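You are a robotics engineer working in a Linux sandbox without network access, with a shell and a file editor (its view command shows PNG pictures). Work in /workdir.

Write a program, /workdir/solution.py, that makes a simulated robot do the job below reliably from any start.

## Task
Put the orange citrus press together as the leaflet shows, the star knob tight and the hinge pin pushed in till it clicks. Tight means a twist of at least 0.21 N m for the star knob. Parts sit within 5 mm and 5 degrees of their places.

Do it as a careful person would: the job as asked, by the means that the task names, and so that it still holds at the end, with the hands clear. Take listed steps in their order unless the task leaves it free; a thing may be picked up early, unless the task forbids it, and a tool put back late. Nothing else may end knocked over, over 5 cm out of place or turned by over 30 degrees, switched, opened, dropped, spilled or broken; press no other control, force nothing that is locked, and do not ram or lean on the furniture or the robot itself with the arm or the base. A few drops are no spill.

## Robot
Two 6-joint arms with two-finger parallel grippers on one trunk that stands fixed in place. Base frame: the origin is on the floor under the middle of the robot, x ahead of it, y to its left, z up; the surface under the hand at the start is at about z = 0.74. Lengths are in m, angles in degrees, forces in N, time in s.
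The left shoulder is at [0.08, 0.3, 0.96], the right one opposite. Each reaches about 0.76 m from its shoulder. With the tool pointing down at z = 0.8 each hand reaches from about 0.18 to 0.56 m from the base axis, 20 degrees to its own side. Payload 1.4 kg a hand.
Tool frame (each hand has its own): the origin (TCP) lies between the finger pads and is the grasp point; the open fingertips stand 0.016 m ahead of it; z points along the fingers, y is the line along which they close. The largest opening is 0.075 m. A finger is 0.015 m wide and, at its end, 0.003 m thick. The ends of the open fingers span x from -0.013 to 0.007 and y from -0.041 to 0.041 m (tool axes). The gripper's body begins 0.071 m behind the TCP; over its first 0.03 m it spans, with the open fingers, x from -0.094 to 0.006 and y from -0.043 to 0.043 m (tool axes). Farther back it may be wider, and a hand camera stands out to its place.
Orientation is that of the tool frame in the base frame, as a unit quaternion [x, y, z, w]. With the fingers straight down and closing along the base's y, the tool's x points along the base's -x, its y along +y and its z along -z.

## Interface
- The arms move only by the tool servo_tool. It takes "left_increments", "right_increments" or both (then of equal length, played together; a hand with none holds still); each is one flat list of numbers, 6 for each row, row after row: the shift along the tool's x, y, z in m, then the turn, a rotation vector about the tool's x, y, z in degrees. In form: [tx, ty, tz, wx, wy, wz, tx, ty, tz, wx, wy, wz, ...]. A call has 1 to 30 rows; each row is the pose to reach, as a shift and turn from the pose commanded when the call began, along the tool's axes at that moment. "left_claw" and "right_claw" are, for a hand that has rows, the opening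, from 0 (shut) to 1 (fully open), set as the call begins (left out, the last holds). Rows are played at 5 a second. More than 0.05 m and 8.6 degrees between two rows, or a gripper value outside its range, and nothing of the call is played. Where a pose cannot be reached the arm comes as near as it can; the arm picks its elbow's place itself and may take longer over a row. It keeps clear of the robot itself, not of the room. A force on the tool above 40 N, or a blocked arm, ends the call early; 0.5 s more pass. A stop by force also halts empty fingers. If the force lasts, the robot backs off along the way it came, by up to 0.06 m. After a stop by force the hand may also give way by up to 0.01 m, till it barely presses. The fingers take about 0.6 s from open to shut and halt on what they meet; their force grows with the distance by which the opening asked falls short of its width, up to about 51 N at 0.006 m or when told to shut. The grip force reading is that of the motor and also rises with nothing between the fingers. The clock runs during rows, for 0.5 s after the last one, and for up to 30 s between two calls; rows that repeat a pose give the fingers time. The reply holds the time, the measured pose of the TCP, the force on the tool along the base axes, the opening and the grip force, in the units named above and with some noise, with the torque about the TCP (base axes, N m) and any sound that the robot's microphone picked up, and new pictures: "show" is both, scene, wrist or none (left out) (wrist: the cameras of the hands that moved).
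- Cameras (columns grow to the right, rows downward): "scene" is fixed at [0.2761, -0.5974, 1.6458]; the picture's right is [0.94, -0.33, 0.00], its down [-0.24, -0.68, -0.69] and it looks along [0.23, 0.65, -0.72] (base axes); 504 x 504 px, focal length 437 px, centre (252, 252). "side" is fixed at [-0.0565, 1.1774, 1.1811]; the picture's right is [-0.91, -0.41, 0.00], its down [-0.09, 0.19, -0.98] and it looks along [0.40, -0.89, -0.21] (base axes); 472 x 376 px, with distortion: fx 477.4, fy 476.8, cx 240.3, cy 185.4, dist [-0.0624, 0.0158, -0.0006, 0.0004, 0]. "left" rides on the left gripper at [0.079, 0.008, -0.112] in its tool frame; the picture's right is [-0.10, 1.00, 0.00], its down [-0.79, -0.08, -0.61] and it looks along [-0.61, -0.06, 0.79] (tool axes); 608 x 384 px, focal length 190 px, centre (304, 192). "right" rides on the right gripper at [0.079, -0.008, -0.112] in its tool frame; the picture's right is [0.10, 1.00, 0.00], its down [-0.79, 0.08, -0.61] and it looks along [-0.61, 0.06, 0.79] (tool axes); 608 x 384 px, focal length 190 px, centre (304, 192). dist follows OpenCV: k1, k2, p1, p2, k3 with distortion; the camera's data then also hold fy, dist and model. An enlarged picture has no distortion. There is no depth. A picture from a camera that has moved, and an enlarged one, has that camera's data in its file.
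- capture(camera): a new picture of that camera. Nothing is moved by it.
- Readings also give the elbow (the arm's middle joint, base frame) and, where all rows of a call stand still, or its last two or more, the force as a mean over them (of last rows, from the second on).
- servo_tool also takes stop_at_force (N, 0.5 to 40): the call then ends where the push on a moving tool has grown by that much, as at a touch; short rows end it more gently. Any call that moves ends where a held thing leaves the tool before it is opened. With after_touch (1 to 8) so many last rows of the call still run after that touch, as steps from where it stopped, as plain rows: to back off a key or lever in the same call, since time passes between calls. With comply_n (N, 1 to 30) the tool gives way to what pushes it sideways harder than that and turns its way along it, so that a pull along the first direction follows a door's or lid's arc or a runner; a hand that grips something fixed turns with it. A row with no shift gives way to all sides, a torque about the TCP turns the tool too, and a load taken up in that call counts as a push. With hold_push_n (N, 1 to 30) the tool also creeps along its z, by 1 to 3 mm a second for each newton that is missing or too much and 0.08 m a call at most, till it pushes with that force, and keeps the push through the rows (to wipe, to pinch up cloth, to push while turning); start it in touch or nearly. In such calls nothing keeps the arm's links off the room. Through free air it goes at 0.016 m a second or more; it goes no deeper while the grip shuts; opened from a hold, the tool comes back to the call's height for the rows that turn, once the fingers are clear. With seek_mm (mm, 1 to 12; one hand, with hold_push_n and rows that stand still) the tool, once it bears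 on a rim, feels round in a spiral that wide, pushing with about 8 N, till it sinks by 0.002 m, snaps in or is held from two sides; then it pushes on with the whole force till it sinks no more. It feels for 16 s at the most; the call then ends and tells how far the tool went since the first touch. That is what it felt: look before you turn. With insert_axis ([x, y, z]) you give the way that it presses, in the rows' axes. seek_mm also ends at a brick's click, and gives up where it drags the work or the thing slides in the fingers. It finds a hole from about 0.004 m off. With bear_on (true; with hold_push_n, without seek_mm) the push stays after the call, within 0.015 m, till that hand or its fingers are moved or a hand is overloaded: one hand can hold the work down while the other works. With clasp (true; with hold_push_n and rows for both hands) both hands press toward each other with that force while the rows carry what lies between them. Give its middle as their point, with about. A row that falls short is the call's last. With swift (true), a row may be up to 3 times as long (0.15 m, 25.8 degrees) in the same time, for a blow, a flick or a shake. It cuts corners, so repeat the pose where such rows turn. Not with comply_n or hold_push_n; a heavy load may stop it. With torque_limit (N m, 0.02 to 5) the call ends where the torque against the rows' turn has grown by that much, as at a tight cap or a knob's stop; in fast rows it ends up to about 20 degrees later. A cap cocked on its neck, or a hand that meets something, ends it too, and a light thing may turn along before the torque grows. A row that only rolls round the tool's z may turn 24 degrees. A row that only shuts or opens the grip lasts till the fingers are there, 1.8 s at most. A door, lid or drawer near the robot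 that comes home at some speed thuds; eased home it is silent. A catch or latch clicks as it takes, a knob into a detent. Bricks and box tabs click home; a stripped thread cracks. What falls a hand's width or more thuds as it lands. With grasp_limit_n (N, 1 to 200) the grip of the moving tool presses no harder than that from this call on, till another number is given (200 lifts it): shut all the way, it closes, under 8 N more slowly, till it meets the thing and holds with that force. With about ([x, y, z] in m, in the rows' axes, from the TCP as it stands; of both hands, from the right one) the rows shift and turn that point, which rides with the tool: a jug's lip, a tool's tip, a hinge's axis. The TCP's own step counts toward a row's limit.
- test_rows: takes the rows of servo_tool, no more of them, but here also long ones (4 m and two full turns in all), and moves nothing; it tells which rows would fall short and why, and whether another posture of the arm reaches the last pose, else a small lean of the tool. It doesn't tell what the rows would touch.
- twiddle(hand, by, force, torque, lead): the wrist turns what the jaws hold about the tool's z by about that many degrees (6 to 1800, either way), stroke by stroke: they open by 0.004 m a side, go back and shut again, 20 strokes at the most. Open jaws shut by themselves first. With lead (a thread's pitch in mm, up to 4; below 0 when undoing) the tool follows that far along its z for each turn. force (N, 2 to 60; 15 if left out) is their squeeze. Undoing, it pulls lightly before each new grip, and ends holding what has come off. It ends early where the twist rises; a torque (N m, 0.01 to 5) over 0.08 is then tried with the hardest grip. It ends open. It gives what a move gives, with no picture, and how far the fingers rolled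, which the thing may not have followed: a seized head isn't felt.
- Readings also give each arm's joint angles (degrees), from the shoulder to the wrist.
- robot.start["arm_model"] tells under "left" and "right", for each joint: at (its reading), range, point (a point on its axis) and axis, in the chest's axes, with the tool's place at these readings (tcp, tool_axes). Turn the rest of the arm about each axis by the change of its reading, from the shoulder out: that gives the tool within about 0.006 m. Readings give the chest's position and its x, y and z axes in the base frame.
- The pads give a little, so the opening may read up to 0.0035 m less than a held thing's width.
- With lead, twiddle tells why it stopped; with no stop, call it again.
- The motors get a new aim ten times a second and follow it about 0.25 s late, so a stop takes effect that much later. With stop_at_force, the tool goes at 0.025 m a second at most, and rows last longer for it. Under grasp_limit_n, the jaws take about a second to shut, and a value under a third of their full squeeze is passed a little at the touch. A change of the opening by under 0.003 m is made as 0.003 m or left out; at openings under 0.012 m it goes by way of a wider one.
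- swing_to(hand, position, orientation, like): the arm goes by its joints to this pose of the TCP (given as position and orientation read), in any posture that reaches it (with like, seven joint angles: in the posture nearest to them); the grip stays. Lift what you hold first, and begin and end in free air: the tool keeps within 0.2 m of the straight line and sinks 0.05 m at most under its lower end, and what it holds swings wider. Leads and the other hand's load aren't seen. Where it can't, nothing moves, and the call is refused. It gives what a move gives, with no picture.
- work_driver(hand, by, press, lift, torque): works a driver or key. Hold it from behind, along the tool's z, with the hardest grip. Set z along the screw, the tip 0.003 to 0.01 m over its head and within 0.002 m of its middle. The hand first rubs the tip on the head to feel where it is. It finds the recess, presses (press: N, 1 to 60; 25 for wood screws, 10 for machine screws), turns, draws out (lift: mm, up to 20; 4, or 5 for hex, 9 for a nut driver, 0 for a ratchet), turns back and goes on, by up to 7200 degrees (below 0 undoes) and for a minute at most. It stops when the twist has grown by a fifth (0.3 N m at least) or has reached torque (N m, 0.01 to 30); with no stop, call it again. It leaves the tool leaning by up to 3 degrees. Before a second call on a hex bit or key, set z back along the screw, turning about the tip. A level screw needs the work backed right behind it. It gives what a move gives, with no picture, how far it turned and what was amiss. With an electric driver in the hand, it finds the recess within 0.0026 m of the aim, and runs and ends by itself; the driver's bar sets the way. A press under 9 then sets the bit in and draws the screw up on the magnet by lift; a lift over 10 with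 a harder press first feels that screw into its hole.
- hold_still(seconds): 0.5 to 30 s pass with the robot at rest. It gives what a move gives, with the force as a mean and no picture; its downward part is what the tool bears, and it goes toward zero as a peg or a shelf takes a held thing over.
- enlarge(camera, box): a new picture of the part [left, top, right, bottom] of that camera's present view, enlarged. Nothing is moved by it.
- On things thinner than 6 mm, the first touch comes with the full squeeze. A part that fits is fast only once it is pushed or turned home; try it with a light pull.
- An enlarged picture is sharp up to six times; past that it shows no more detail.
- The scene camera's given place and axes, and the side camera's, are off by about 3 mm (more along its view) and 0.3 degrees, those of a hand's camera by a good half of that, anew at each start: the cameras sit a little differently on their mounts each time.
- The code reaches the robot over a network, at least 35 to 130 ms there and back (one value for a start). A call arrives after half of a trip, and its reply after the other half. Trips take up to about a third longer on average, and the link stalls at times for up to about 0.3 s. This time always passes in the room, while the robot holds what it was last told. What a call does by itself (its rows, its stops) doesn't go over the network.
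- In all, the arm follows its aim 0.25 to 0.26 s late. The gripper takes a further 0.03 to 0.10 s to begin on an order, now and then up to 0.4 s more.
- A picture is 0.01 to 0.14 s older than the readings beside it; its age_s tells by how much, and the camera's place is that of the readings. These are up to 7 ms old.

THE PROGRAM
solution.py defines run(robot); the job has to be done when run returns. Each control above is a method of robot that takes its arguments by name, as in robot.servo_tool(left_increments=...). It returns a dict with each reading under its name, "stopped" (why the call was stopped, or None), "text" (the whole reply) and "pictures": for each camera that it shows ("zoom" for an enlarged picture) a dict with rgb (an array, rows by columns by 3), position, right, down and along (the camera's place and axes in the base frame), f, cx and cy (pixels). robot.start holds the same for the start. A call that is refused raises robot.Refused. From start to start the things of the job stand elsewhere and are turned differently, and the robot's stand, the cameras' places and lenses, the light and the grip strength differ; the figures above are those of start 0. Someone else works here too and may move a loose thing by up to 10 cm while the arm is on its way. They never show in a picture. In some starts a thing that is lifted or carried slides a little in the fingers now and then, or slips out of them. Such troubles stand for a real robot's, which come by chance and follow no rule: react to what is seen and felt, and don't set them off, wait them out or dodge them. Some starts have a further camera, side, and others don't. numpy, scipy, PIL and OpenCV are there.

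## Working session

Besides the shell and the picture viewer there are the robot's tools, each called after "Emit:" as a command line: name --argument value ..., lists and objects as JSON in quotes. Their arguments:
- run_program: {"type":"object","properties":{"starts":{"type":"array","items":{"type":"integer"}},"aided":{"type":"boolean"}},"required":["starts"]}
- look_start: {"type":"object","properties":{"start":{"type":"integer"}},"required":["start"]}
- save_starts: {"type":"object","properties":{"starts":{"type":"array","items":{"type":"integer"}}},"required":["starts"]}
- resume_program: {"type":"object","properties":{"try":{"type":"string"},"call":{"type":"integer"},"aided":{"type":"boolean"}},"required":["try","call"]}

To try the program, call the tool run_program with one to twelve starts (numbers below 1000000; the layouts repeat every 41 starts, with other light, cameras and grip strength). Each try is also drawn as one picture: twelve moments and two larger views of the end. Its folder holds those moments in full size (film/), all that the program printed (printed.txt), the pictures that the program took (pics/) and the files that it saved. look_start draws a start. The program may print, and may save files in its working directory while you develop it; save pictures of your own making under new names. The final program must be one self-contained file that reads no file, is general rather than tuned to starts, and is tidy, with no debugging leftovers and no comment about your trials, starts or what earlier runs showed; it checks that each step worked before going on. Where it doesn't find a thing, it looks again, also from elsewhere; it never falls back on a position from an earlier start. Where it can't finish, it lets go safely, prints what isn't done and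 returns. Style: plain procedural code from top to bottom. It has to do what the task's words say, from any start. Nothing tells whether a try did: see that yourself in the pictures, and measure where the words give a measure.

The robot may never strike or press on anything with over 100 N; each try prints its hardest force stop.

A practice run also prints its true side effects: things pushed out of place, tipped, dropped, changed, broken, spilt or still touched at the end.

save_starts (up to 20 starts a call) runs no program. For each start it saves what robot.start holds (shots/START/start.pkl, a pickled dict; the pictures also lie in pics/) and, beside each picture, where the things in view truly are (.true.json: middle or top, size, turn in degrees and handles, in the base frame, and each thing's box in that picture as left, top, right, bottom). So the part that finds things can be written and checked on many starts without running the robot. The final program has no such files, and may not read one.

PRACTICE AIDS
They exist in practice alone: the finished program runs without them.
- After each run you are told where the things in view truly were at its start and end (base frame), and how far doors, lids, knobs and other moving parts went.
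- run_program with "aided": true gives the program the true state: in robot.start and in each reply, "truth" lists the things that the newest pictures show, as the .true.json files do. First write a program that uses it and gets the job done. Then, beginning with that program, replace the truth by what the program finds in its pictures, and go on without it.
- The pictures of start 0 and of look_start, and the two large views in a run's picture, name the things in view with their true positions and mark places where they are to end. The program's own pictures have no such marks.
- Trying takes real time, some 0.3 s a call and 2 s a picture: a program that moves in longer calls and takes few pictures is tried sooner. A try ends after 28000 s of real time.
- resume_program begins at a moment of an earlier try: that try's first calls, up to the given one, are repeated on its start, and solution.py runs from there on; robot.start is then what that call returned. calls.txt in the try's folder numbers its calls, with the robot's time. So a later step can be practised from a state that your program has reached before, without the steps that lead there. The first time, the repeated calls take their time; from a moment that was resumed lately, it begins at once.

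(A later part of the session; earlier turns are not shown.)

```bash
cd /workdir && cat src/a_base.py src/d_parts.py src/e_world.py src/y_debug.py
```

```text
import numpy as np
import cv2
from scipy.spatial import cKDTree
from scipy.spatial.transform import Rotation


# ---------------------------------------------------------------- poses

UP = np.array([0.0, 0.0, 1.0])


def rot(axis, degrees):
    """Rotation matrix about 'x', 'y', 'z' or a vector."""
    if isinstance(axis, str):
        axis = np.eye(3)['xyz'.index(axis)]
    return cv2.Rodrigues(unit(axis) * np.radians(degrees))[0]


def unit(v):
    v = np.asarray(v, float)
    return v / np.maximum(np.linalg.norm(v, axis=-1, keepdims=True), 1e-12)


def pose(R=None, p=(0, 0, 0)):
    T = np.eye(4)
    if R is not None:
        T[:3, :3] = R
    T[:3, 3] = p
    return T


def shift(x=0.0, y=0.0, z=0.0):
    return pose(None, (x, y, z))


def turn(axis, degrees):
    return pose(rot(axis, degrees))


def inv(T):
    return pose(T[:3, :3].T, -T[:3, :3].T @ T[:3, 3])


def apply(T, points):
    return np.asarray(points, float) @ T[:3, :3].T + T[:3, 3]


def carried(poses, points):
    """Points as each of many poses carries them."""
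    return points @ poses[:, :3, :3].transpose(0, 2, 1) + poses[:, None, :3, 3]


def moved(poses, by):
    poses = np.array(poses)
    poses[..., :3, 3] += by
    return poses


def rotvec(R):
    """Rotation vector in degrees."""
    return Rotation.from_matrix(R[:3, :3]).as_rotvec(degrees=True)


def from_rotvec(w):
    return cv2.Rodrigues(np.radians(np.asarray(w, float)))[0]


def gap(A, B):
    """Distance (m) and angle (degrees) between two poses."""
    return np.linalg.norm(A[:3, 3] - B[:3, 3]), np.linalg.norm(rotvec(A[:3, :3].T @ B[:3, :3]))


def blend(A, B, s):
    R = A[:3, :3] @ from_rotvec(s * rotvec(A[:3, :3].T @ B[:3, :3]))
    return pose(R, A[:3, 3] + s * (B[:3, 3] - A[:3, 3]))


def yaw_of(T):
    return np.degrees(np.arctan2(T[1, 0], T[0, 0]))


def tilt_of(T):
    return np.degrees(np.arccos(np.clip(T[2, 2], -1, 1)))


def wrap(degrees, period=360.0):
    return (degrees + period / 2) % period - period / 2


# ---------------------------------------------------------------- the arms

SHOULDER = {'left': np.array([0.06, 0.3, 0.96]), 'right': np.array([0.06, -0.3, 0.96])}
UPPER_ARM, FOREARM, WRIST_LINK, SHOULDER_OUT, ELBOW_BEND = 0.264, 0.2522, 0.074, 0.02, 13.75
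WRIST_TO_TCP = np.array([0.044, 0.0, 0.1665])
JOINT_LOW = np.array([-148.0, -88, 14, -88, -88, -118])
JOINT_HIGH = np.array([148.0, 118, 175, 88, 88, 118])


def arm_pose(hand, q):
    """Tool pose for joints (azimuth, shoulder, elbow, pitch, side swing, roll)."""
    a2, a3, pitch = np.radians([q[1], q[1] + q[2] - ELBOW_BEND, q[1] + q[2] + q[3]])
    r = SHOULDER_OUT + UPPER_ARM * np.sin(a2) + FOREARM * np.sin(a3) + WRIST_LINK * np.sin(pitch)
    h = UPPER_ARM * np.cos(a2) + FOREARM * np.cos(a3) + WRIST_LINK * np.cos(pitch)
    R = rot('z', q[0]) @ rot('y', np.degrees(pitch)) @ rot('x', q[4]) @ rot('z', q[5])
    return pose(R, SHOULDER[hand] + rot('z', q[0]) @ [r, 0, h] + R @ WRIST_TO_TCP)


def arm_joints(hand, T):
    """Joints for one or many tool poses, and the room (degrees) to the nearest limit."""
    R, p = T[..., :3, :3], T[..., :3, 3]
    w = p - R @ WRIST_TO_TCP - SHOULDER[hand]
    az = np.arctan2(w[..., 1], w[..., 0])
    c, s = np.cos(az)[..., None], np.sin(az)[..., None]
    row0, row1 = c * R[..., 0, :] + s * R[..., 1, :], c * R[..., 1, :] - s * R[..., 0, :]
    swing = -np.arcsin(np.clip(row1[..., 2], -1, 1))
    pitch = np.arctan2(row0[..., 2], R[..., 2, 2]) % (2 * np.pi)
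    roll = np.arctan2(row1[..., 0], row1[..., 1])
    r = np.hypot(w[..., 0], w[..., 1]) - SHOULDER_OUT - WRIST_LINK * np.sin(pitch)
    h = w[..., 2] - WRIST_LINK * np.cos(pitch)
    cos_bend = (r * r + h * h - UPPER_ARM ** 2 - FOREARM ** 2) / (2 * UPPER_ARM * FOREARM)
    bend = np.arccos(np.clip(cos_bend, -1, 1))
    a2 = np.arctan2(r, h) - np.arctan2(FOREARM * np.sin(bend), UPPER_ARM + FOREARM * np.cos(bend))
    a3 = bend + np.radians(ELBOW_BEND)
    q = np.degrees(np.stack([az, a2, a3, pitch - a2 - a3, swing, roll], -1))
    return q, joint_room(q) - 100 * np.maximum(cos_bend - 1, 0)


def joint_room(q):
    """Degrees to the nearest joint limit; a nearly straight elbow counts as one."""
    return np.minimum(np.minimum(q - JOINT_LOW, JOINT_HIGH - q).min(-1), 0.5 * (q[..., 2] - JOINT_LOW[2]) - 5)


# ---------------------------------------------------------------- the parts (outlines in mm)

ALONG_X, ALONG_Y = turn('y', 90), turn('x', -90)


def fork_ear(y0, y1):
    a = np.radians(np.linspace(-90, 90, 11))
    outer = np.vstack([[15, 11], np.stack([30 + 10.4 * np.cos(a), 21.3 + 10.4 * np.sin(a)], 1), [15, 31.6], [15, 21.3]])
    a = np.concatenate([[-2.4], a, [2.4, np.pi]])
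    inner = np.stack([30 + 4.2 * np.cos(a), 21.3 + 4.2 * np.sin(a)], 1)
    return loft([np.stack([o[:, 0], np.full(len(o), y), o[:, 1]], 1)
                 for o, y in ((outer, y0), (outer, y1), (inner, y1), (inner, y0))], ORANGE, hollow=True)


def stand_foot(inset, z):
    return oblong(-33 + inset, 148.7 - inset, 57.9 - inset, z, 39.6 - inset, 6)


def stud_hole(z):
    return circle(4.6, z, 16) @ rot('z', -11.25)


FOOT = [loft([stand_foot(2.5, 3), stand_foot(0, 5.5), stand_foot(0, 12.6), stand_foot(1.3, 15.6), stand_foot(4.3, 17)],
             ORANGE, sharp=60),
        lathe([(36.2, 17), (36.2, 17.5)], BLACK, x=85),
        loft([square(23.7, 17, 5, 3), square(17, 30, 4, 3), square(16.8, 46, 3, 3)], ORANGE)]
MESH = {
    'stand base': mesh(*FOOT),
    'stand': mesh(
        *FOOT,
        loft([square(9.8, 46), square(9.8, 196.6), square(8.2, 200)], STEEL, sharp=20),
        loft([square(16, 105.7, 1.5), square(16, 112, 1.5)], STEEL),
        lathe([(3.7, 200), (3.7, 218), (2.2, 220)], STEEL, n=12, sharp=60)),
    'ring': mesh(
        loft([square(16.5, 0, 4, 3), square(16.5, 36, 4, 3), square(10.2, 36, 0.01, 3), square(10.2, 0, 0.01, 3)],
             ORANGE, hollow=True),
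        lathe([(49.2, 0), (49.2, 11.6), (41.1, 11.6), (41.1, 0)], ORANGE, hollow=True, n=48, x=85),
        slab([(15.5, 0.6), (37.3, 0.6), (37.3, 10.1), (15.5, 30.2)], -6.8, 6.8, ORANGE)),
    'funnel': mesh(
        lathe([(15.6, 0), (15.6, 8), (39.5, 20.5), (39.5, 32.5), (47, 32.5), (47, 50), (45, 50), (45, 35), (37.7, 35),
               (37.7, 23), (14.1, 9), (14.1, 0)], STEEL, hollow=True, n=40)),
    'cone': mesh(
        lathe([(43, 1.7), (43, 2)], STEEL, n=48),
        lathe([(24.6, 2), (24.2, 13.5), (20.6, 21.5), (15.3, 29.5), (6.9, 36.5), (1, 41)], STEEL, n=24, sharp=100),
        *[loft([oblong(28.3, 39, 1.2, 1.9), oblong(28.3, 39, 1.2, 2.02)], BLACK, place=turn('z', 15 * k))
          for k in range(24)]),
    'head': mesh(
        loft([square(16.1, 0, 2.6, 3), square(16.1, 28.3, 2.6, 3)], ORANGE),
        loft([square(16.5, 28.3, 1, 3), square(16.5, 36, 1, 3), stud_hole(36), stud_hole(28.3)], ORANGE, hollow=True),
        fork_ear(6.6, 14.6), fork_ear(-14.6, -6.6),
        loft([oblong(15, 39, 14.5, 0), oblong(15, 39, 14.5, 9.5)], ORANGE)),
    'knob': mesh(
        loft([lobed(15.5, 2.6, 6, 9.2, 36), lobed(15.9, 2.6, 6, 9.6, 36), lobed(15.9, 2.6, 6, 20.4, 36),
              lobed(13.3, 2.6, 6, 23, 36)], BLACK),
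        lathe([(9.8, 0), (9.8, 9.2)], BLACK, n=20)),
    'lever': mesh(
        lathe([(10.4, -6), (10.4, 6), (4.1, 6), (4.1, -6)], ORANGE, hollow=True, place=ALONG_Y, n=20),
        loft([oblong(5.5, 132.5, 5.6, -6.9), oblong(5.5, 132.5, 5.6, 7.1)], ORANGE),
        lathe([(9.3, 131.4), (10.4, 132.5), (11.1, 187.2), (7.6, 190.8)], BLACK, place=ALONG_X, n=16, sharp=60),
        lathe([(37.5, -62), (35.6, -52), (32.5, -42), (27.4, -32), (17.7, -22), (5.2, -15.8), (5.2, -6.9)], STEEL,
              n=24, x=55)),
    'pin': mesh(
        loft([circle(10.1, -21.5, 6), circle(11.1, -20.5, 6), circle(11.1, -1, 6), circle(10.1, 0, 6)], BLACK,
             place=ALONG_X @ turn('z', 30)),
        lathe([(3.6, 0), (3.6, 30), (1.3, 36.8)], STEEL, place=ALONG_X, n=12, sharp=60)),
    'board': mesh(loft([oblong(-150, 150, 180, 0), oblong(-150, 150, 180, 9)], GREY)),
}
PARTS = ('stand', 'ring', 'funnel', 'cone', 'head', 'knob', 'lever', 'pin')
TITLE = dict(stand='stand', ring='ring arm', funnel='funnel', cone='reamer cone', head='fork head', knob='star knob',
             lever='lever', pin='hinge pin', board='board')
SURFACE = {name: cloud(MESH[name], 0.003) for name in PARTS}
MESH = {name: dict(m, shell=cloud(m, spacing), skin=cloud(m, spacing, corners=False))
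        for name, m in MESH.items() for spacing in [0.012 if np.ptp(m['V']) > 0.07 else 0.007]}
TABLE, BOARD_TOP = 0.74, 0.749

# The turns that leave a part looking the same.
SYMMETRY = {name: np.eye(4)[None] for name in MESH}
SYMMETRY.update({name: np.array([turn(axis, 360 * k / n) for k in range(n)])
                 for name, axis, n in (('funnel', 'z', 24), ('cone', 'z', 24), ('knob', 'z', 6), ('pin', 'x', 6))})

# Where each part belongs in the stand's frame, and the part that it goes onto.
PLACE = dict(stand=np.eye(4), ring=shift(0, 0, 0.112), funnel=shift(0.085, 0, 0.091), cone=shift(0.085, 0, 0.126),
             head=shift(0, 0, 0.172), knob=shift(0, 0, 0.208), lever=shift(0.03, 0, 0.1933),
             pin=shift(0.03, -0.0146, 0.1933) @ turn('z', 90))
MATE = dict(ring='stand', funnel='ring', cone='funnel', head='stand', knob='stand', lever='head', pin='head')

# How far from its place a part's straight way in begins, and how far from it the close fit begins.
ENTRY = dict(ring=0.113, funnel=0.04, cone=0.022, head=0.053, knob=0.017, lever=0.043, pin=0.042)
MOUTH = dict(ring=0.088, funnel=0.02, cone=0.014, head=0.028, knob=0.012, lever=0.021, pin=0.037)
# How far from their places the knob and the pin stop when they are merely put in, and the knob's twist in N m.
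LOOSE = dict(knob=0.01, pin=0.011)
TIGHT = 0.32

# How a part can lie, turned from upright about its x and then its y: the usual ways, some of them partly on the
# board's edge, and the ways in which it may land after a fall.
RESTS = dict({name: [(0, 0)] for name in MESH}, funnel=[(0, 0), (0, 41), (0, 22)],
             knob=[(0, 0), (90, 0), (180, 0), (65, 0)], lever=[(0, 0), (0, 34), (0, 11), (14, 32), (-14, 32)])
FALLEN = dict(ring=[(180, 11.6)], funnel=[(180, 0)], cone=[(0, 132)], head=[(90, 0), (-90, 0), (0, -90), (180, 0)],
              lever=[(112, 0), (-112, 0)], pin=[(0, 14), (0, -90)])
# The ways in which a part can be put down for another grasp.
STEADY = dict(ring=[(0, 0), (180, 11.6)], funnel=[(0, 0), (0, 41)], cone=[(0, 0)], head=[(0, 0), (90, 0), (-90, 0)],
              knob=[(0, 0), (90, 0)], lever=[(0, 0), (0, 34)], pin=[(0, 0)])


def rest_pose(name, rest):
    """A part lying in that way, with its middle over the origin and its lowest point at z = 0."""
    T = turn('y', rest[1]) @ turn('x', rest[0])
    V = apply(T, MESH[name]['V'])
    middle = (V.min(0) + V.max(0)) / 2
    return shift(-middle[0], -middle[1], 0 if rest == (0, 0) and name in ('stand', 'cone') else -V[:, 2].min()) @ T


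# ---------------------------------------------------------------- the gripper (mm, tool frame)

# Along a finger: z, the x of its sloping back, and its thickness. Its front is at x = 7.
FINGER = np.array([(16, -13, 3), (-8, -35, 9), (-28, -55, 19), (-42, -75, 25), (-62, -94, 25)], float)
PALM = -47


def finger(side, width, grow=0.0):
    half = 500 * width
    rings = [np.array([(x, side * y, z + (grow if z > 0 else 0)) for x, y in (
        (7 + grow, half - grow), (back - grow, half - grow), (back - grow, half + thick + grow),
        (7 + grow, half + thick + grow))]) for z, back, thick in FINGER]
    return loft(rings, HIDING)


def gripper_body():
    return [loft([oblong(-95, 7, 44, PALM), oblong(-95, 7, 44, -82)], HIDING),
            lathe([(33, -82), (33, -190)], HIDING, n=8, x=-44)]


def gripper_mesh(width):
    return mesh(finger(1, width, 0.7), finger(-1, width, 0.7), *gripper_body())


def gripper_points():
    """Points on the shut gripper, the side to which each moves as it opens, and the margin that each wants."""
    fine, coarse = cloud(mesh(finger(1, 0)), 0.004), cloud(mesh(finger(1, 0)), 0.014)
    one = np.vstack([fine[fine[:, 2] > 0.002], coarse[coarse[:, 2] < 0]])
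    body = cloud(mesh(gripper_body()[0], loft([oblong(68, 99, 20, -102), oblong(68, 99, 20, -136)], HIDING),
                      loft([oblong(-10, 68, 6, -114), oblong(-10, 68, 6, -126)], HIDING)), 0.022)
    points = np.vstack([one, one * [1, -1, 1], body])
    side = np.repeat([1, -1, 0], [len(one), len(one), len(body)])
    return points, side, np.interp(points[:, 2], [-0.11, -0.08, -0.02, 0.002], [0.012, 0.003, 0.0015, 0])


GRIPPER = gripper_points()


# ---------------------------------------------------------------- what is believed, and how firmly
# One Kalman filter holds the arms' joint errors, what else sets each hand off its reading, the cameras' mounts
# and the parts. Each pose is kept in the frame of what carries it: the room (None), a hand or the stand.

HANDS = ('left', 'right')
UNKNOWNS = [hand + what for hand in HANDS for what in (' joints', '', ' camera')] + ['scene camera', 'board', *PARTS]
SLOT = {name: slice(6 * k, 6 * k + 6) for k, name in enumerate(UNKNOWNS)}
world = {}


class Trouble(Exception):
    """Something went otherwise than planned; the step is to be begun again."""


def spread(metres, degrees):
    return np.diag(np.concatenate([np.broadcast_to(metres, 3), np.radians(np.broadcast_to(degrees, 3))]) ** 2)


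def in_axes_of(T, covariance):
    R = np.kron(np.eye(2), T[:3, :3])
    return R.T @ covariance @ R


FLEX = spread(0.0014, 0.3)


def believe(name, value, covariance, on=None):
    P = world['P']
    P[SLOT[name]], P[:, SLOT[name]] = 0, 0
    P[SLOT[name], SLOT[name]] = covariance
    world['value'][name], world['on'][name] = value, on


def doubt(name, covariance):
    world['P'][SLOT[name], SLOT[name]] += covariance


def forget(name):
    world['value'].pop(name, None)
    world['on'].pop(name, None)


def known(name):
    return name in world['value'] and (world['on'][name] != 'stand' or known('stand'))


def loose_parts():
    return [name for name in PARTS[1:] if known(name) and world['on'][name] is None]


def where(name, value=None):
    """The pose of a hand, camera or part in the base frame."""
    value = value or world['value']
    if name is None:
        return np.eye(4)
    if name in HANDS:
        return arm_pose(name, world['joints'][name] + np.degrees(value[name + ' joints'])) @ value[name]
    return where(world['on'][name], value) @ value[name]


def bearers(name):
    if name is None:
        return []
    return [name, name + ' joints'] if name in HANDS else [name] + bearers(world['on'][name])


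def changed(name, value, x):
    return value + x if name.endswith('joints') else nudge(value, x)


def relation(frame, name):
    """The pose of a thing in a frame, and how it changes with each unknown."""
    T = inv(where(frame)) @ where(name)
    H = np.zeros((6, len(world['P'])))
    for key in set(bearers(frame)) ^ set(bearers(name)):
        for k, x in enumerate(1e-4 * np.eye(6)):
            value = {**world['value'], key: changed(key, world['value'][key], x)}
            H[:, SLOT[key].start + k] = offset_of(T, inv(where(frame, value)) @ where(name, value)) / 1e-4
    return T, H


def absorb(H, S, offset, information):
    """Takes in that a relation, expected with covariance S, turned out to lie at this offset."""
    gain = np.linalg.solve(S, H @ world['P']).T
    x = gain @ offset
    P = world['P'] - gain @ (S - np.linalg.inv(np.linalg.inv(S) + information)) @ gain.T
    world['P'] = (P + P.T) / 2
    for name, value in world['value'].items():
        world['value'][name] = changed(name, value, x[SLOT[name]])


def insist(name, point, height, within):
    """Takes in that a point of a part is at this height."""
    T, H = relation(None, name)
    S = H @ world['P'] @ H.T
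    g = np.concatenate([T[2, :3], np.cross(point, T[2, :3])])
    absorb(H, S, S @ g * (height - apply(T, point)[2]) / (g @ S @ g + within ** 2), np.outer(g, g) / within ** 2)


def relabel(name, turned):
    """Describes a part by another of the poses that look the same."""
    R = np.kron(np.eye(2), turned[:3, :3])
    world['value'][name] = world['value'][name] @ turned
    world['P'][SLOT[name]] = R.T @ world['P'][SLOT[name]]
    world['P'][:, SLOT[name]] = world['P'][:, SLOT[name]] @ R


def note_reading(hand, reading):
    """Takes in where a hand reads. The farther its arm went, the less is known of its flex."""
    q = arm_joints(hand, reading)[0]
    went = np.linalg.norm(q - world['joints'].get(hand, q))
    world['reading'][hand], world['joints'][hand] = reading, q
    if went > 0.3:
        kept = np.exp(-went / 150)
        world['value'][hand] = blend(np.eye(4), world['value'][hand], kept)
        world['P'][SLOT[hand]] *= kept
        world['P'][:, SLOT[hand]] *= kept
        doubt(hand, (1 - kept ** 2) * FLEX)


def note(reply):
    world['reply'] = reply
    for hand in HANDS:
        note_reading(hand, pose(Rotation.from_quat(reply[hand + '_orientation']).as_matrix(), reply[hand + '_position']))
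    return reply


def reading_for(hand, T):
    """The reading at which the hand truly is at T."""
    q = arm_joints(hand, T @ inv(world['value'][hand]))[0]
    return arm_pose(hand, q - np.degrees(world['value'][hand + ' joints']))


def opening(hand):
    return world['reply'][hand + '_gripper_width']


def place_of(name):
    """Where a part belongs now, in the base frame."""
    return where(MATE[name]) @ inv(PLACE[MATE[name]]) @ PLACE[name]


def way_out(name):
    return -where('head')[:3, 1] if name == 'pin' else where('stand')[:3, 2]


def held_by(hand):
    return next((name for name in PARTS if world['on'].get(name) == hand), None)


def begin(robot):
    world.clear()
    world.update(robot=robot, P=np.zeros((6 * len(UNKNOWNS),) * 2), value={}, on={}, reading={}, joints={}, lens={},
                 aim={}, heard=0, fast=set(), drags=0, troubles=0, troubled=False, tried=[], far=AREA[1, 0])
    note(robot.start)
    world['aim'].update(world['reading'])
    for camera in ('scene',) + HANDS:
        view = as_view(robot.start['pictures'][camera])
        world['lens'][camera] = {key: view[key] for key in ('f', 'centre', 'size')}
        if camera == 'scene':
            believe('scene camera', view['camera'], spread((0.002, 0.002, 0.005), 0.25))
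        else:
            believe(camera + ' joints', np.zeros(6), np.eye(6) * np.radians(1.3) ** 2)
            believe(camera, np.eye(4), FLEX)
            world['lens'][camera]['mount'] = mount = inv(world['reading'][camera]) @ view['camera']
            believe(camera + ' camera', mount, spread(0.0011, 0.13), camera)


# ================================================================ debug only
import time, pickle, traceback, copy, os
np.set_printoptions(precision=1, suppress=True, linewidth=220)
LOGF = open('log.txt', 'w', buffering=1)
DBG = dict(n=0, calls=0, truth={}, last=None)
TN = dict(ring='ring arm', head='fork head', lever='press lever', pin='hinge pin', knob='star knob', cone='reamer cone', funnel='juice funnel', stand='citrus press stand', board='parts board')
def log(*a): print(*a, file=LOGF)
def _centre(n):
    V = MESH[n]['V']; lo = V.min(0)
    if n in ('stand', 'cone'): lo[2] = 0
    return (V.max(0) + lo) / 2
def _err(n):
    t = DBG['truth'].get(TN.get(n))
    if t is None or not known(n): return ''
    return 'err %s' % (1000 * (apply(where(n), _centre(n)) - t['centre']))
def _state(): return copy.deepcopy({k: v for k, v in world.items() if k not in ('robot', 'reply')} | dict(reply={k: v for k, v in world['reply'].items() if k not in ('pictures', 'truth')}))
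class _Spy:
    def __init__(s, robot):
        s.robot, s.start, s.Refused = robot, robot.start, robot.Refused
        s.got(robot.start)
    def got(s, reply):
        tr = reply.get('truth')
        if tr: DBG['truth'].update({t['name']: t for t in tr})
        for k in reply:
            if k not in DBG.setdefault('keys', set(reply)) and k not in ('pictures', 'truth') and not any(w in k for w in ('joints allow', 'mean force', 'times; it has', 'enlarged', 'fingers rolled', 'strokes')): log('   EXTRA', k, reply[k])
        return reply
    def __getattr__(s, name):
        def call(**k):
            DBG['calls'] += 1
            return s.got(getattr(s.robot, name)(**k))
        return call
_begin = begin
def begin(robot): _begin(_Spy(robot))
_servo = servo
def servo(hand, readings, width=None, onward=False, **options):
    r = _servo(hand, readings, width, onward, **options)
    D = world['reading'][hand]; B = readings[-1]
    log('  #%d s %s n%d %s%s%s off %s %.1f F%s w%.1f %s' % (DBG['calls'], hand[0], len(readings), 'on ' * onward, '' if width is None else 'w=%.0f ' % (1000 * width), ' '.join(map(str, options.values())),
        1000 * (D - B)[:3, 3], gap(D, B)[1], np.round(r[hand + '_wrist_force']).astype(int), 1000 * opening(hand), r['stopped'] or ''))
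    return r
_enlarged = enlarged
def enlarged(camera, box):
    v = _enlarged(camera, box); v['id'] = DBG['calls']
    cv2.imwrite('v%03d.jpg' % v['id'], v['rgb'][..., ::-1], [1, 97])
    return v
_best_fit = best_fit
def best_fit(view, name, slack=0.0):
    t = time.process_time(); DBG['n'] += 1
    with open('fits.pkl', 'ab') as f: pickle.dump((DBG['n'], {k: view[k] for k in ('f', 'centre', 'size', 'camera', 'frame', 'id')}, name, slack, _state()), f)
    fit = _best_fit(view, name, slack); fit['n'] = DBG['n']; fit['T_'] = fit['T']
    log('  m%d #%d %s %s%s %s sc%.2f ev%.0f su%.0f co%.2f len%.0f d%s%s %.1fs' % (DBG['n'], view['id'], view['frame'][0], name, '~' * int(np.ndim(slack) > 0), 'ok' if convincing(fit) else 'NO', fit['score'], fit['evidence'], fit['surprise'], fit['colour'], 1000 * fit['length'], 1000 * fit['offset'][:3], np.degrees(fit['offset'][3:]), time.process_time() - t))
    return fit
_learn = learn
def learn(name, fit):
    _learn(name, fit)
    log('    learn m%d %s %s' % (fit['n'], _err(name), 'off %.1f %.1f %.1f' % tuple(np.array(off_place(name)) * (1000, 1000, 1)) if name in MATE and known(MATE[name]) and known('stand') and np.linalg.norm((where(name) - place_of(name))[:3, 3]) < 0.13 else ''))
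def _traced(name):
    f = globals()[name]
    def g(*a, **k):
        short = [x if isinstance(x, str) else ('lean%.0f w%.0f' % (np.degrees(np.arccos(-x['T'][2, 2])), 1000 * x['width']) if isinstance(x, dict) and 'T' in x else '%.4g' % x if isinstance(x, float) else '.') for x in a]
        log('%s(%s) #%d' % (name, ' '.join(short), DBG['calls'])); t = time.process_time()
        if name == 'next_step':
            with open('steps.pkl', 'ab') as h: pickle.dump((DBG['calls'], _state()), h)
        r = f(*a, **k)
        if name.startswith(('choose', 'find')) and time.process_time() - t > 3: log('   cpu %.1fs' % (time.process_time() - t))
        return r
    globals()[name] = g
for _n in 'next_step take put_down put_aside move_stand line_up bring slide_in wiggle_in leave find survey screw_down click_pin recover find_in_hand give_up_holding'.split():
    if _n in globals(): _traced(_n)
_run = run
def run(robot):
    t = time.time()
    try: _run(robot)
    except SystemError as e: log('STOP', e)
    except Exception:
        log(traceback.format_exc()); print(traceback.format_exc()[-200:])
    log('END calls', DBG['calls'], 'real %.0fs cpu %.0fs' % (time.time() - t, time.process_time()), 'fitted', [n for n in PARTS if world['on'].get(n) == 'stand'])
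```

```bash
cd /workdir && cat src/h_plan.py src/i_move.py
```

```text
# ---------------------------------------------------------------- room to move

TRUNK_FRONT, TRUNK_TOP = 0.162, 0.867


def obstacles(*without):
    """The surfaces of all parts that are neither held nor named."""
    points = [apply(where(name), SURFACE[name]) for name in PARTS
              if known(name) and name not in without and world['on'][name] not in HANDS]
    return cKDTree(np.vstack(points + [[0, 0, 0]]))


def over_board(points, margin=0.0):
    if not known('board'):
        return np.ones(np.shape(points)[:-1], bool)
    local = apply(inv(where('board')), points)
    return (np.abs(local[..., :2]) < MESH['board']['V'].max(0)[:2] + margin).all(-1)


def floor_at(points):
    return np.where(over_board(points), BOARD_TOP, TABLE)


def fixed_gaps(P):
    """How far points are from the table, the board and the robot's trunk."""
    trunk = np.hypot(np.maximum(P[..., 0] - TRUNK_FRONT, 0), np.maximum(P[..., 2] - TRUNK_TOP, 0))
    posts = np.hypot(np.hypot(P[..., 0] - 0.06, np.abs(P[..., 1]) - 0.3), np.maximum(P[..., 2] - 1.0, 0)) - 0.065
    return np.minimum(P[..., 2] - np.where(over_board(P, 0.004), BOARD_TOP, TABLE), np.minimum(trunk, posts))


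def clutter_height(P):
    """How high things that are not looked at may stand around the board and the stand's strip of table."""
    if not known('board') or not known('stand'):
        return np.where(P[..., 0] > 0.2, 0.97, TABLE)
    x, y = P[..., 0], P[..., 1] - where('board')[1, 3]
    height = np.where((y < -0.21) | (y > 0.39), 0.78, TABLE)
    height = np.where((y > 0.48) & (x > 0.2), 0.95, height)
    return np.maximum(height, TABLE + np.minimum(2 * (x - world['far']), 0.3))


def gripper_at(tools, width):
    points, side, margin = GRIPPER
    across = np.reshape(width, (-1, 1, 1)) / 2 * side[:, None] * tools[:, None, :3, 1]
    return carried(tools, points) + across, margin


def gaps(hand, tools, width, tree, load=None, far=0.02, passing=False):
    """For each tool pose, the least gap (up to far) between the arm, with its load, and anything else.

    The fingers keep off unseen clutter only in passing."""
    def least(P, margin, wary):
        near = np.minimum(tree.query(P, distance_upper_bound=far + np.max(margin))[0], fixed_gaps(P))
        return (np.minimum(near, np.where(wary, P[..., 2] - clutter_height(P), far + 1)) - margin).min(1)

    motor = carried(tools, np.array([(-0.044, 0, -0.1), (-0.044, 0, -0.14)]))
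    links = np.concatenate([arm_links(hand, arm_joints(hand, tools)[0])[:, 4:], motor], 1)
    found = np.minimum(least(*gripper_at(tools, width), passing | (GRIPPER[1] == 0)), least(links, 0.048, True))
    if load is not None:
        found = np.minimum(found, least(carried(tools, load), 0.001, passing))
    return np.minimum(found, far)


def room(hand, tools):
    """Degrees left to the nearest joint limit, allowing for the joints' errors."""
    q = arm_joints(hand, tools)[0]
    return np.minimum(arm_joints(hand, tools)[1], joint_room(q - np.degrees(world['value'][hand + ' joints'])))


# ---------------------------------------------------------------- grasps

def pinch(point, width, leans, depths=(2, 5, 8), about=('z', 0), fitting=(), middle=-3.0, cost=0.0):
    """Grasps across a point of a part (mm), closing along its y turned by about, leaning by each of leans.

    A positive lean lowers the hand's camera. The leans in fitting are those at which the part may be fitted."""
    grasps = []
    for lean in leans:
        for depth in depths:
            x = middle + 5 * np.sin(np.radians(lean))
            T = shift(*np.array(point) / 1000) @ turn(*about) @ turn('y', 180 - lean) @ shift(-x / 1000, 0, -depth / 1000)
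            grasps.append(dict(T=T, width=width / 1000, fits=lean in fitting,
                               cost=cost + 0.06 * depth + 0.5 * (wrap(lean, 180) / 60) ** 2))
    return grasps


def straddle(frame, width, leans, low, top, fitting=(), cost=0.0):
    """Grasps of a wall that runs along a frame's x: the fingers reach down to low (mm), centred below its top."""
    grasps = []
    for lean in leans:
        P = GRIPPER[0][GRIPPER[1] == 1] @ rot('y', 180 - lean).T
        rise = low / 1000 - P[:, 2].min()
        x = P[P[:, 2] + rise < top / 1000, 0]
        grasps.append(dict(T=frame @ shift(-(x.min() + x.max()) / 2, 0, rise) @ turn('y', 180 - lean),
                           width=width / 1000, fits=lean in fitting, cost=cost + 0.4 + 0.5 * (lean / 60) ** 2))
    return grasps


def grasps_of(name):
    """The grasps of a part in which the open fingers are clear of it."""
    every, some, flipped = range(-180, 180, 15), range(-60, 61, 10), ('z', 180)
    if name == 'stand':
        grasps = [g for k in range(4)
                  for g in pinch((0, 0, 180), 19.6, range(-30, 51, 10), (2,), ('z', 90 * k), cost=3.0 * (k % 2))]
    elif name == 'ring':
        grasps = (pinch((29, 0, 21.5), 13.6, (0,), (8,), fitting=(0,)) + pinch((30, 0, 21.5), 13.6, (4,), (8,), fitting=(4,))
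                  + pinch((-2, 0, 20), 33, every, (2, 8)) + pinch((-2, 0, 20), 33, every, (2, 8), flipped))
        for a in range(-135, 136, 45):
            for side in (90, -90):
                wall = shift(0.085) @ turn('z', a) @ shift(0.044) @ turn('z', side)
                grasps += straddle(wall, 11, some, 2.5, 11.6, cost=0.3)
    elif name == 'funnel':
        leans = range(-40, 71, 5)
        grasps = [g for side in (0.0445, -0.0445) for g in straddle(shift(0, side), 5, leans, 38, 50, leans)]
        grasps += pinch((0, 0, 4.5), 31.2, range(90, 271, 15), (6, 10), cost=0.3)
    elif name == 'cone':
        grasps = straddle(np.eye(4), 49, range(-45, 61, 5), 4.8, 14, range(-30, 51))
        for about in (('z', 0), flipped):
            grasps += [dict(g, T=turn('x', 90) @ g['T']) for g in pinch((0, 1.5, 37), 1.5, some, (11,), about, cost=0.5)]
    elif name == 'head':
        grasps = (pinch((-1, 0, 21), 33, range(-180, 180, 10), (2, 6), fitting=(0, 10, 20, 30))
                  + pinch((-1, 0, 21), 33, every, (2, 6), flipped))
        for side in (90, -90):
            grasps += pinch((-1, 0, 18), 36, every, (2, 6), ('x', side), cost=0.2)
    elif name == 'knob':
        grasps = (pinch((0, 0, 15), 29, (0,), (4,), fitting=(0,), middle=0.0, cost=-0.2) + pinch((0, 0, 15), 29, every, (4, 8))
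                  + pinch((0, 0, 15), 31.8, every, (4, 8), ('z', 30), cost=0.3))
    elif name == 'lever':
        grasps = pinch((75, 0, 0), 11.2, range(-90, 91, 10), (4,), fitting=(0, 10, 20))
        for about in (('z', 0), flipped):
            grasps += pinch((108, 0, 0), 11.2, every, (4,), about, cost=0.2)
        for a in range(0, 360, 15):
            grasps += pinch((144, 0, 0), 21, range(-45, 46, 15), (4, 8), ('x', a), cost=0.6)
        grasps += [dict(g, T=shift(0.144) @ turn('z', 180) @ shift(-0.144) @ g['T']) for g in grasps[-336:]]
    else:
        grasps = (pinch((-14, 0, 0), 22, some, (8.5, 10.5), flipped, (-10, 0))
                  + pinch((-11, 0, 0), 22, range(-90, 91, 10), (8.5, 10.5)))
    tools, widths = np.array([g['T'] for g in grasps]), np.array([open_for(g) for g in grasps])
    tree, clear = cKDTree(SURFACE[name]), np.ones(len(grasps), bool)
    for width in (widths, widths - 0.008):
        P, margin = gripper_at(tools, width)
        clear &= (tree.query(P, distance_upper_bound=0.02)[0] - margin).min(1) > 0.0017
    return [g for g, ok in zip(grasps, clear) if ok]


def open_for(grasp):
    return min(grasp['width'] + 0.02, 0.075)


def stand_off(name):
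    """From a grasp to where the hand waits before it and goes after it."""
    return shift(-0.04, 0, -0.005) if name == 'stand' else shift(0, 0, -0.03 if name == 'knob' else -0.045)


# ---------------------------------------------------------------- which hand takes a part, how, and where to

LIFT = 0.03


def hold_costs(hand, name, poses, grasps, tree, entry=None, least_gap=0.0009, least_room=1.5):
    """For each pose of a part and each grasp: its cost (inf if it can't be done) and the best symmetric turn."""
    G, width = np.array([g['T'] for g in grasps]), np.array([open_for(g) for g in grasps])
    tools = poses[:, None, None] @ SYMMETRY[name][None, None] @ G[None, :, None]
    along = LIFT * UP if entry is None else entry
    stages = np.stack([tools, tools @ stand_off(name), moved(tools, along / 2), moved(tools, along)])
    spare = room(hand, stages).min(0)
    tips = stages[0] @ np.array([[0.007, -0.013], [0, 0], [0.016, 0.016], [1, 1]])
    ok = (spare > least_room) & (tips[..., 2, :].min(-1) > TABLE)
    if entry is not None:
        ok &= np.array([g['fits'] for g in grasps])[:, None]
        width = width - 0.008
    cost = np.where(ok, 2 * np.exp(-spare / 5) + np.exp(-spare / 30), np.inf)
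    # Of a round part's many turns, only the handiest few are checked for collisions.
    cost[cost > np.sort(cost, -1)[..., min(5, cost.shape[-1] - 1), None]] = np.inf
    k = np.nonzero(np.isfinite(cost))
    for stage in stages[:2] if entry is None else stages:
        gap_left = gaps(hand, stage[k], width[k[1]], tree, far=0.008) if len(k[0]) else np.zeros(0)
        cost[k] += np.where(gap_left > least_gap, 0.5 * (1 - gap_left / 0.008) ** 2, np.inf)
        k = np.nonzero(np.isfinite(cost))
    return cost.min(-1) + [g['cost'] for g in grasps], cost.argmin(-1)


def free_spots(name, rests, count):
    """Poses on the board where a part could be put down, clear of the others and of the stand's way."""
    dice, tree = np.random.default_rng(len(world['tried'])), obstacles(name)
    spots = []
    for _ in range(40 * count):
        at = apply(where('board'), [*dice.uniform(-1, 1, 2) * (0.125, 0.155), 0])
        T = shift(*at[:2], BOARD_TOP) @ turn('z', dice.uniform(0, 360)) @ rest_pose(name, rests[len(spots) % len(rests)])
        P = apply(T, MESH[name]['shell'])
        feet = P[P[:, 2] < BOARD_TOP + 0.008]
        if over_board(feet, -0.004).all() and tree.query(P, distance_upper_bound=0.02)[0].min() > 0.012:
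            spots.append(T)
            if len(spots) == count:
                break
    return np.array(spots).reshape(-1, 4, 4)


def choose_carry(name, aside=False):
    """The first carry of the cheapest way to a part's place, or only aside onto the board.

    Gives the hand, the grasp and the spot to put it down, which is None if it goes straight to its place."""
    grasps, tree = grasps_of(name), obstacles(name)

    def costs(poses, entry=None):
        found = [hold_costs(hand, name, poses, grasps, tree, entry) for hand in HANDS]
        return np.hstack([f[0] for f in found]), np.hstack([f[1] for f in found])

    first, turns = costs(where(name)[None])
    last = np.zeros_like(first) if aside else costs(place_of(name)[None], ENTRY[name] * way_out(name))[0]
    for tried_name, tried_hand, T in world['tried']:
        if tried_name == name:
            like = [np.exp(-gap(T, g['T'])[1] / 20 - gap(T, g['T'])[0] / 0.03) for g in grasps]
            first[0].reshape(2, -1)[HANDS.index(tried_hand)] += 0.7 * np.array(like)
    total, spots = (first + last)[0] + (np.inf if aside else 0), [None] * first.shape[1]
    for rests, count in (([(0, 0)], 50), (STEADY[name], 90)):
        if total.min() < 5 or (count > 50 and np.isfinite(total.min())):
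            break
        between = free_spots(name, rests, count)
        if not len(between):
            continue
        there = costs(between)[0]
        onward = (there + last).min(1)
        onward = np.minimum(onward, np.array([((there + row).min(1) + onward).min() for row in there]) + 2.5)
        ways = first + there + onward[:, None] + 2
        better = ways.min(0) < total
        spots = [between[ways[:, k].argmin()] if better[k] else spots[k] for k in range(len(total))]
        total = np.minimum(total, ways.min(0))
    k = total.argmin()
    if not np.isfinite(total[k]):
        raise Trouble('no hand can take the ' + TITLE[name] + ' and bring it on')
    relabel(name, SYMMETRY[name][turns[0, k]])
    return HANDS[k // len(grasps)], grasps[k % len(grasps)], spots[k]


def holding_costs(hand, name, poses, entry=None):
    """What it costs the hand to bring the part that it holds to each of these poses."""
    grasp = dict(T=inv(world['value'][name]), width=opening(hand), fits=True, cost=0.0)
    return hold_costs(hand, name, poses, [grasp], obstacles(), entry, least_gap=-0.001, least_room=0)[0][:, 0]


def handiest(hand, name, T, entry):
    """Of the poses that look like T, the one to which the hand best brings the part that it holds."""
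    poses = T @ SYMMETRY[name]
    tools = poses @ inv(world['value'][name])
    tree, worth = obstacles(), np.inf
    for stage in (tools, moved(tools, entry), tools @ stand_off(name)):
        clear = gaps(hand, stage, opening(hand) + 0.01, tree, far=0.012)
        worth = np.minimum(worth, np.minimum(room(hand, stage), 30) - 3000 * (0.012 - clear))
    return poses[worth.argmax()]


# ---------------------------------------------------------------- the stand's own place

STAND_MIDDLE = shift(0.058)
STRIP = (0.2, 0.392)  # The free strip of table, along the board's y.


def upright(T):
    """The stand set squarely on the table where the middle of its foot is."""
    return shift(*(T @ STAND_MIDDLE)[:2, 3], TABLE) @ turn('z', yaw_of(T)) @ inv(STAND_MIDDLE)


def stand_path(start, by):
    """Upright poses in which the stand turns by that angle and comes near the robot, keeping to its strip."""
    board, middle = where('board'), (start @ STAND_MIDDLE)[:3, 3]
    front = apply(board, [-0.15, 0.1, 0])[0]
    goal = np.clip(middle[0], *(np.clip(front, (0.25, 0.29), 0.345) + STAND_MIDDLE[0, 3]))
    beside, path = apply(inv(board), middle)[1], [upright(start)]
    for s in np.linspace(0, 1, int(max(abs(goal - middle[0]) / 0.02, abs(by) / 12)) + 3)[1:]:
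        turned = turn('z', yaw_of(start) + s * by) @ inv(STAND_MIDDLE)
        half = (apply(turned, MESH['stand base']['V']) @ board[:3, 1]).max()
        beside += np.clip(max(min(beside, STRIP[1] - half), STRIP[0] + half) - beside, -0.008, 0.008)
        x = middle[0] + s * (goal - middle[0])
        path.append(shift(x, (beside - apply(inv(board), [x, 0, TABLE])[1]) / board[1, 1], TABLE) @ turned)


def stand_carry(start, yaw, grasps):
    """The cheapest way for the left hand to slide the stand to that yaw: its cost, the grasp and the path."""
    best = (np.inf, None, None)
    short = wrap(yaw - yaw_of(start))
    for by in (short, short - np.copysign(360, short)):
        path = stand_path(start, by)
        tools = path[:, None] @ np.array([g['T'] for g in grasps])
        roll = arm_joints('left', tools)[0][..., 5]
        spare = np.minimum(room('left', tools).min(0), room('left', tools[[0, -1]] @ stand_off('stand')).min(0))
        spare -= 1000 * (np.abs(np.diff(roll, axis=0)).max(0) > 90)
        cost = np.where(spare > 2.5, 2 * np.exp(-np.maximum(spare, 0) / 5) + [g['cost'] for g in grasps], np.inf)
        if cost.min() + abs(by) / 200 < best[0]:
            best = (cost.min() + abs(by) / 200, grasps[cost.argmin()], path)
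    return best


def choose_stand_carry():
    """The first carry of the cheapest way to turn the stand's pad away from the robot: its grasp and its path."""
    grasps = grasps_of('stand')
    best = stand_carry(where('stand'), 0, grasps)
    for yaw in range(-165, 181, 15):
        cost, grasp, path = stand_carry(where('stand'), yaw, grasps)
        if grasp:
            cost += 1.5 + min(stand_carry(path[-1], 0, grasps)[0], 10 + abs(yaw) / 10)
        if cost < best[0]:
            best = (cost, grasp, path)
    if not best[1]:
        raise Trouble('the stand is out of reach')
    return best[1:]


def stand_is_handy():
    distance, angle = gap(where('stand') @ STAND_MIDDLE, stand_path(where('stand'), 0)[-1] @ STAND_MIDDLE)
    return distance < 0.014 and abs(yaw_of(where('stand'))) < 20


# ---------------------------------------------------------------- moving

PARKED = {'left': np.array([125.0, -10, 110, 75, 0, 0]), 'right': np.array([-125.0, -10, 110, 75, 0, 0])}


def servo(hand, readings, width=None, onward=False, **options):
    """One call: the hand goes through these readings, counted from where it reads now.

    With onward they count from where it was last sent instead, so that a push or a load is not made up for."""
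    steps = inv(world['aim' if onward else 'reading'][hand]) @ np.array(readings)
    options[hand + '_increments'] = [float(v) for D in steps for v in (*D[:3, 3], *rotvec(D))]
    if width is not None:
        options[hand + '_claw'] = float(np.clip(width / 0.075, 0, 1))
    reply = note(world['robot'].servo_tool(**options))
    world['aim'][hand] = world['reading'][hand] if reply['stopped'] else readings[-1]
    world['heard'] += 'click' in reply['text']
    return reply


def follow(hand, path, pace=1.0, width=None, onward=False, **options):
    """Goes through a list of true poses, easing in and out. At pace 1 a row is 35 mm or 7 degrees at most.

    Tells whether it got to the end without a stop."""
    path = [world['aim' if onward else 'reading'][hand]] + [reading_for(hand, T) for T in path]
    along = np.cumsum([0] + [max(np.array(gap(A, B)) / (0.035, 7)) / pace + 1e-9 for A, B in zip(path, path[1:])])
    count = int(np.ceil(along[-1] + min(2, along[-1])))
    marks = np.cumsum(np.minimum(1, np.minimum(np.arange(1, count + 1), np.arange(count, 0, -1)) / 2.5))
    marks = np.interp(marks / marks[-1] * along[-1], along, np.arange(len(path)))
    rows = [blend(path[k], path[k + 1], s - k) for s in marks for k in [min(int(s), len(path) - 2)]]
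    for k, some in enumerate(np.array_split(rows, (len(rows) + 29) // 30)):
        if servo(hand, some, width, onward or k > 0, **options)['stopped']:
            return False
    return True


def glide(hand, T, pace=0.4, width=None, **options):
    return follow(hand, [blend(where(hand), T, s) for s in (0.25, 0.5, 0.75, 1)], pace, width, **options)


def settle(hand, T, within=0.0008, times=4):
    """Corrects the hand's pose, since the soft joints come to rest a little off."""
    for _ in range(times):
        distance, angle = gap(where(hand), T)
        if distance < within and angle < 800 * within:
            break
        glide(hand, blend(where(hand), T, 1 if distance > 0.003 else 0.75), 0.3)


def relax(hand):
    """Sends the hand to where it is, so that it stops pushing."""
    follow(hand, [where(hand)], 0.2, onward=True)


def grip(hand, width):
    for _ in range(2):
        servo(hand, [world['aim'][hand]] * 3, width, onward=True)
        if width == 0 or abs(opening(hand) - width) < 0.004:
            break
    return opening(hand)


def load_of(hand):
    name = held_by(hand)
    return None if name is None else apply(world['value'][name], MESH[name]['shell'])


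def find_path(hand, goal, width):
    """Tool poses to the goal, straight in the joints or by way of higher postures, that keep clear of everything."""
    tree, load = obstacles(), load_of(hand)
    start, end = arm_joints(hand, np.array([where(hand), goal]))[0]
    at_ends = gaps(hand, np.array([where(hand), goal]), width, tree, load, passing=True) - 0.002
    dice = np.random.default_rng(0)
    ways = [[start, end]]
    for size in np.repeat(np.geomspace(4, 45, 12), 30):
        vias = []
        for s in ([dice.uniform(0, 1)], [dice.uniform(0, 0.25), dice.uniform(0.75, 1)])[dice.integers(2)]:
            q = start + s * (end - start) + size * dice.normal(size=6) * (0.4, 0.3, 0.3, 0.5, 0.3, 0.3)
            q += size * dice.uniform(0, 1) * np.array([0, -1, 0, 1, 0, 0])
            vias.append(np.clip(q, JOINT_LOW + (4, 40, 20, 4, 4, 4), JOINT_HIGH - (4, 4, 25, 4, 4, 4)))
        ways.append([start, *vias, end])
    best, best_lack = None, np.inf
    for way in ways:
        q = np.vstack([np.linspace(a, b, int(np.abs((b - a) * (1, 1, 1, 0.6, 0.6, 0.5)).max() / 2) + 2)[1:]
                       for a, b in zip(way, way[1:])])
        tools = np.array([arm_pose(hand, x) for x in q])
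        went = np.cumsum(np.linalg.norm(np.diff(tools[:, :3, 3], axis=0, prepend=where(hand)[None, :3, 3]), axis=1))
        wanted = np.minimum(0.02, np.minimum(at_ends[0] + 0.15 * went, at_ends[1] + 0.15 * (went[-1] - went)))
        for some in (slice(None, None, 5), slice(None)):
            lack = (wanted[some] - gaps(hand, tools[some], width, tree, load, passing=True)).max()
            if lack >= best_lack:
                break
        else:
            best, best_lack = tools, lack
            if lack <= 0:
                break
    return best if best_lack < 0.008 else None


def travel(hand, goal, width=None):
    """Brings the hand to a pose through free air."""
    path = find_path(hand, goal, max(opening(hand), width or 0))
    if path is None:
        raise Trouble('there is no clear way for the ' + hand + ' arm')
    if not follow(hand, path, 0.8 if held_by(hand) else 1.0, width):
        raise Trouble('the ' + hand + ' arm was stopped on its way')


def rise(hand, by):
    """Goes up by that much, or as far as the arm reaches."""
    poses = moved([where(hand)] * 9, np.linspace(0, by, 9)[:, None] * UP)
    spare = room(hand, poses)
    glide(hand, poses[np.cumprod(spare > min(spare[0], 1.0) - 1).sum() - 1])


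def is_parked(hand):
    return abs(world['joints'][hand][0] - PARKED[hand][0]) < 10


def park(hand):
    """Swings an idle arm out of the other's way and out of the scene camera's view."""
    if not is_parked(hand):
        travel(hand, arm_pose(hand, PARKED[hand]))


def other(hand):
    return HANDS[1 - HANDS.index(hand)]
```

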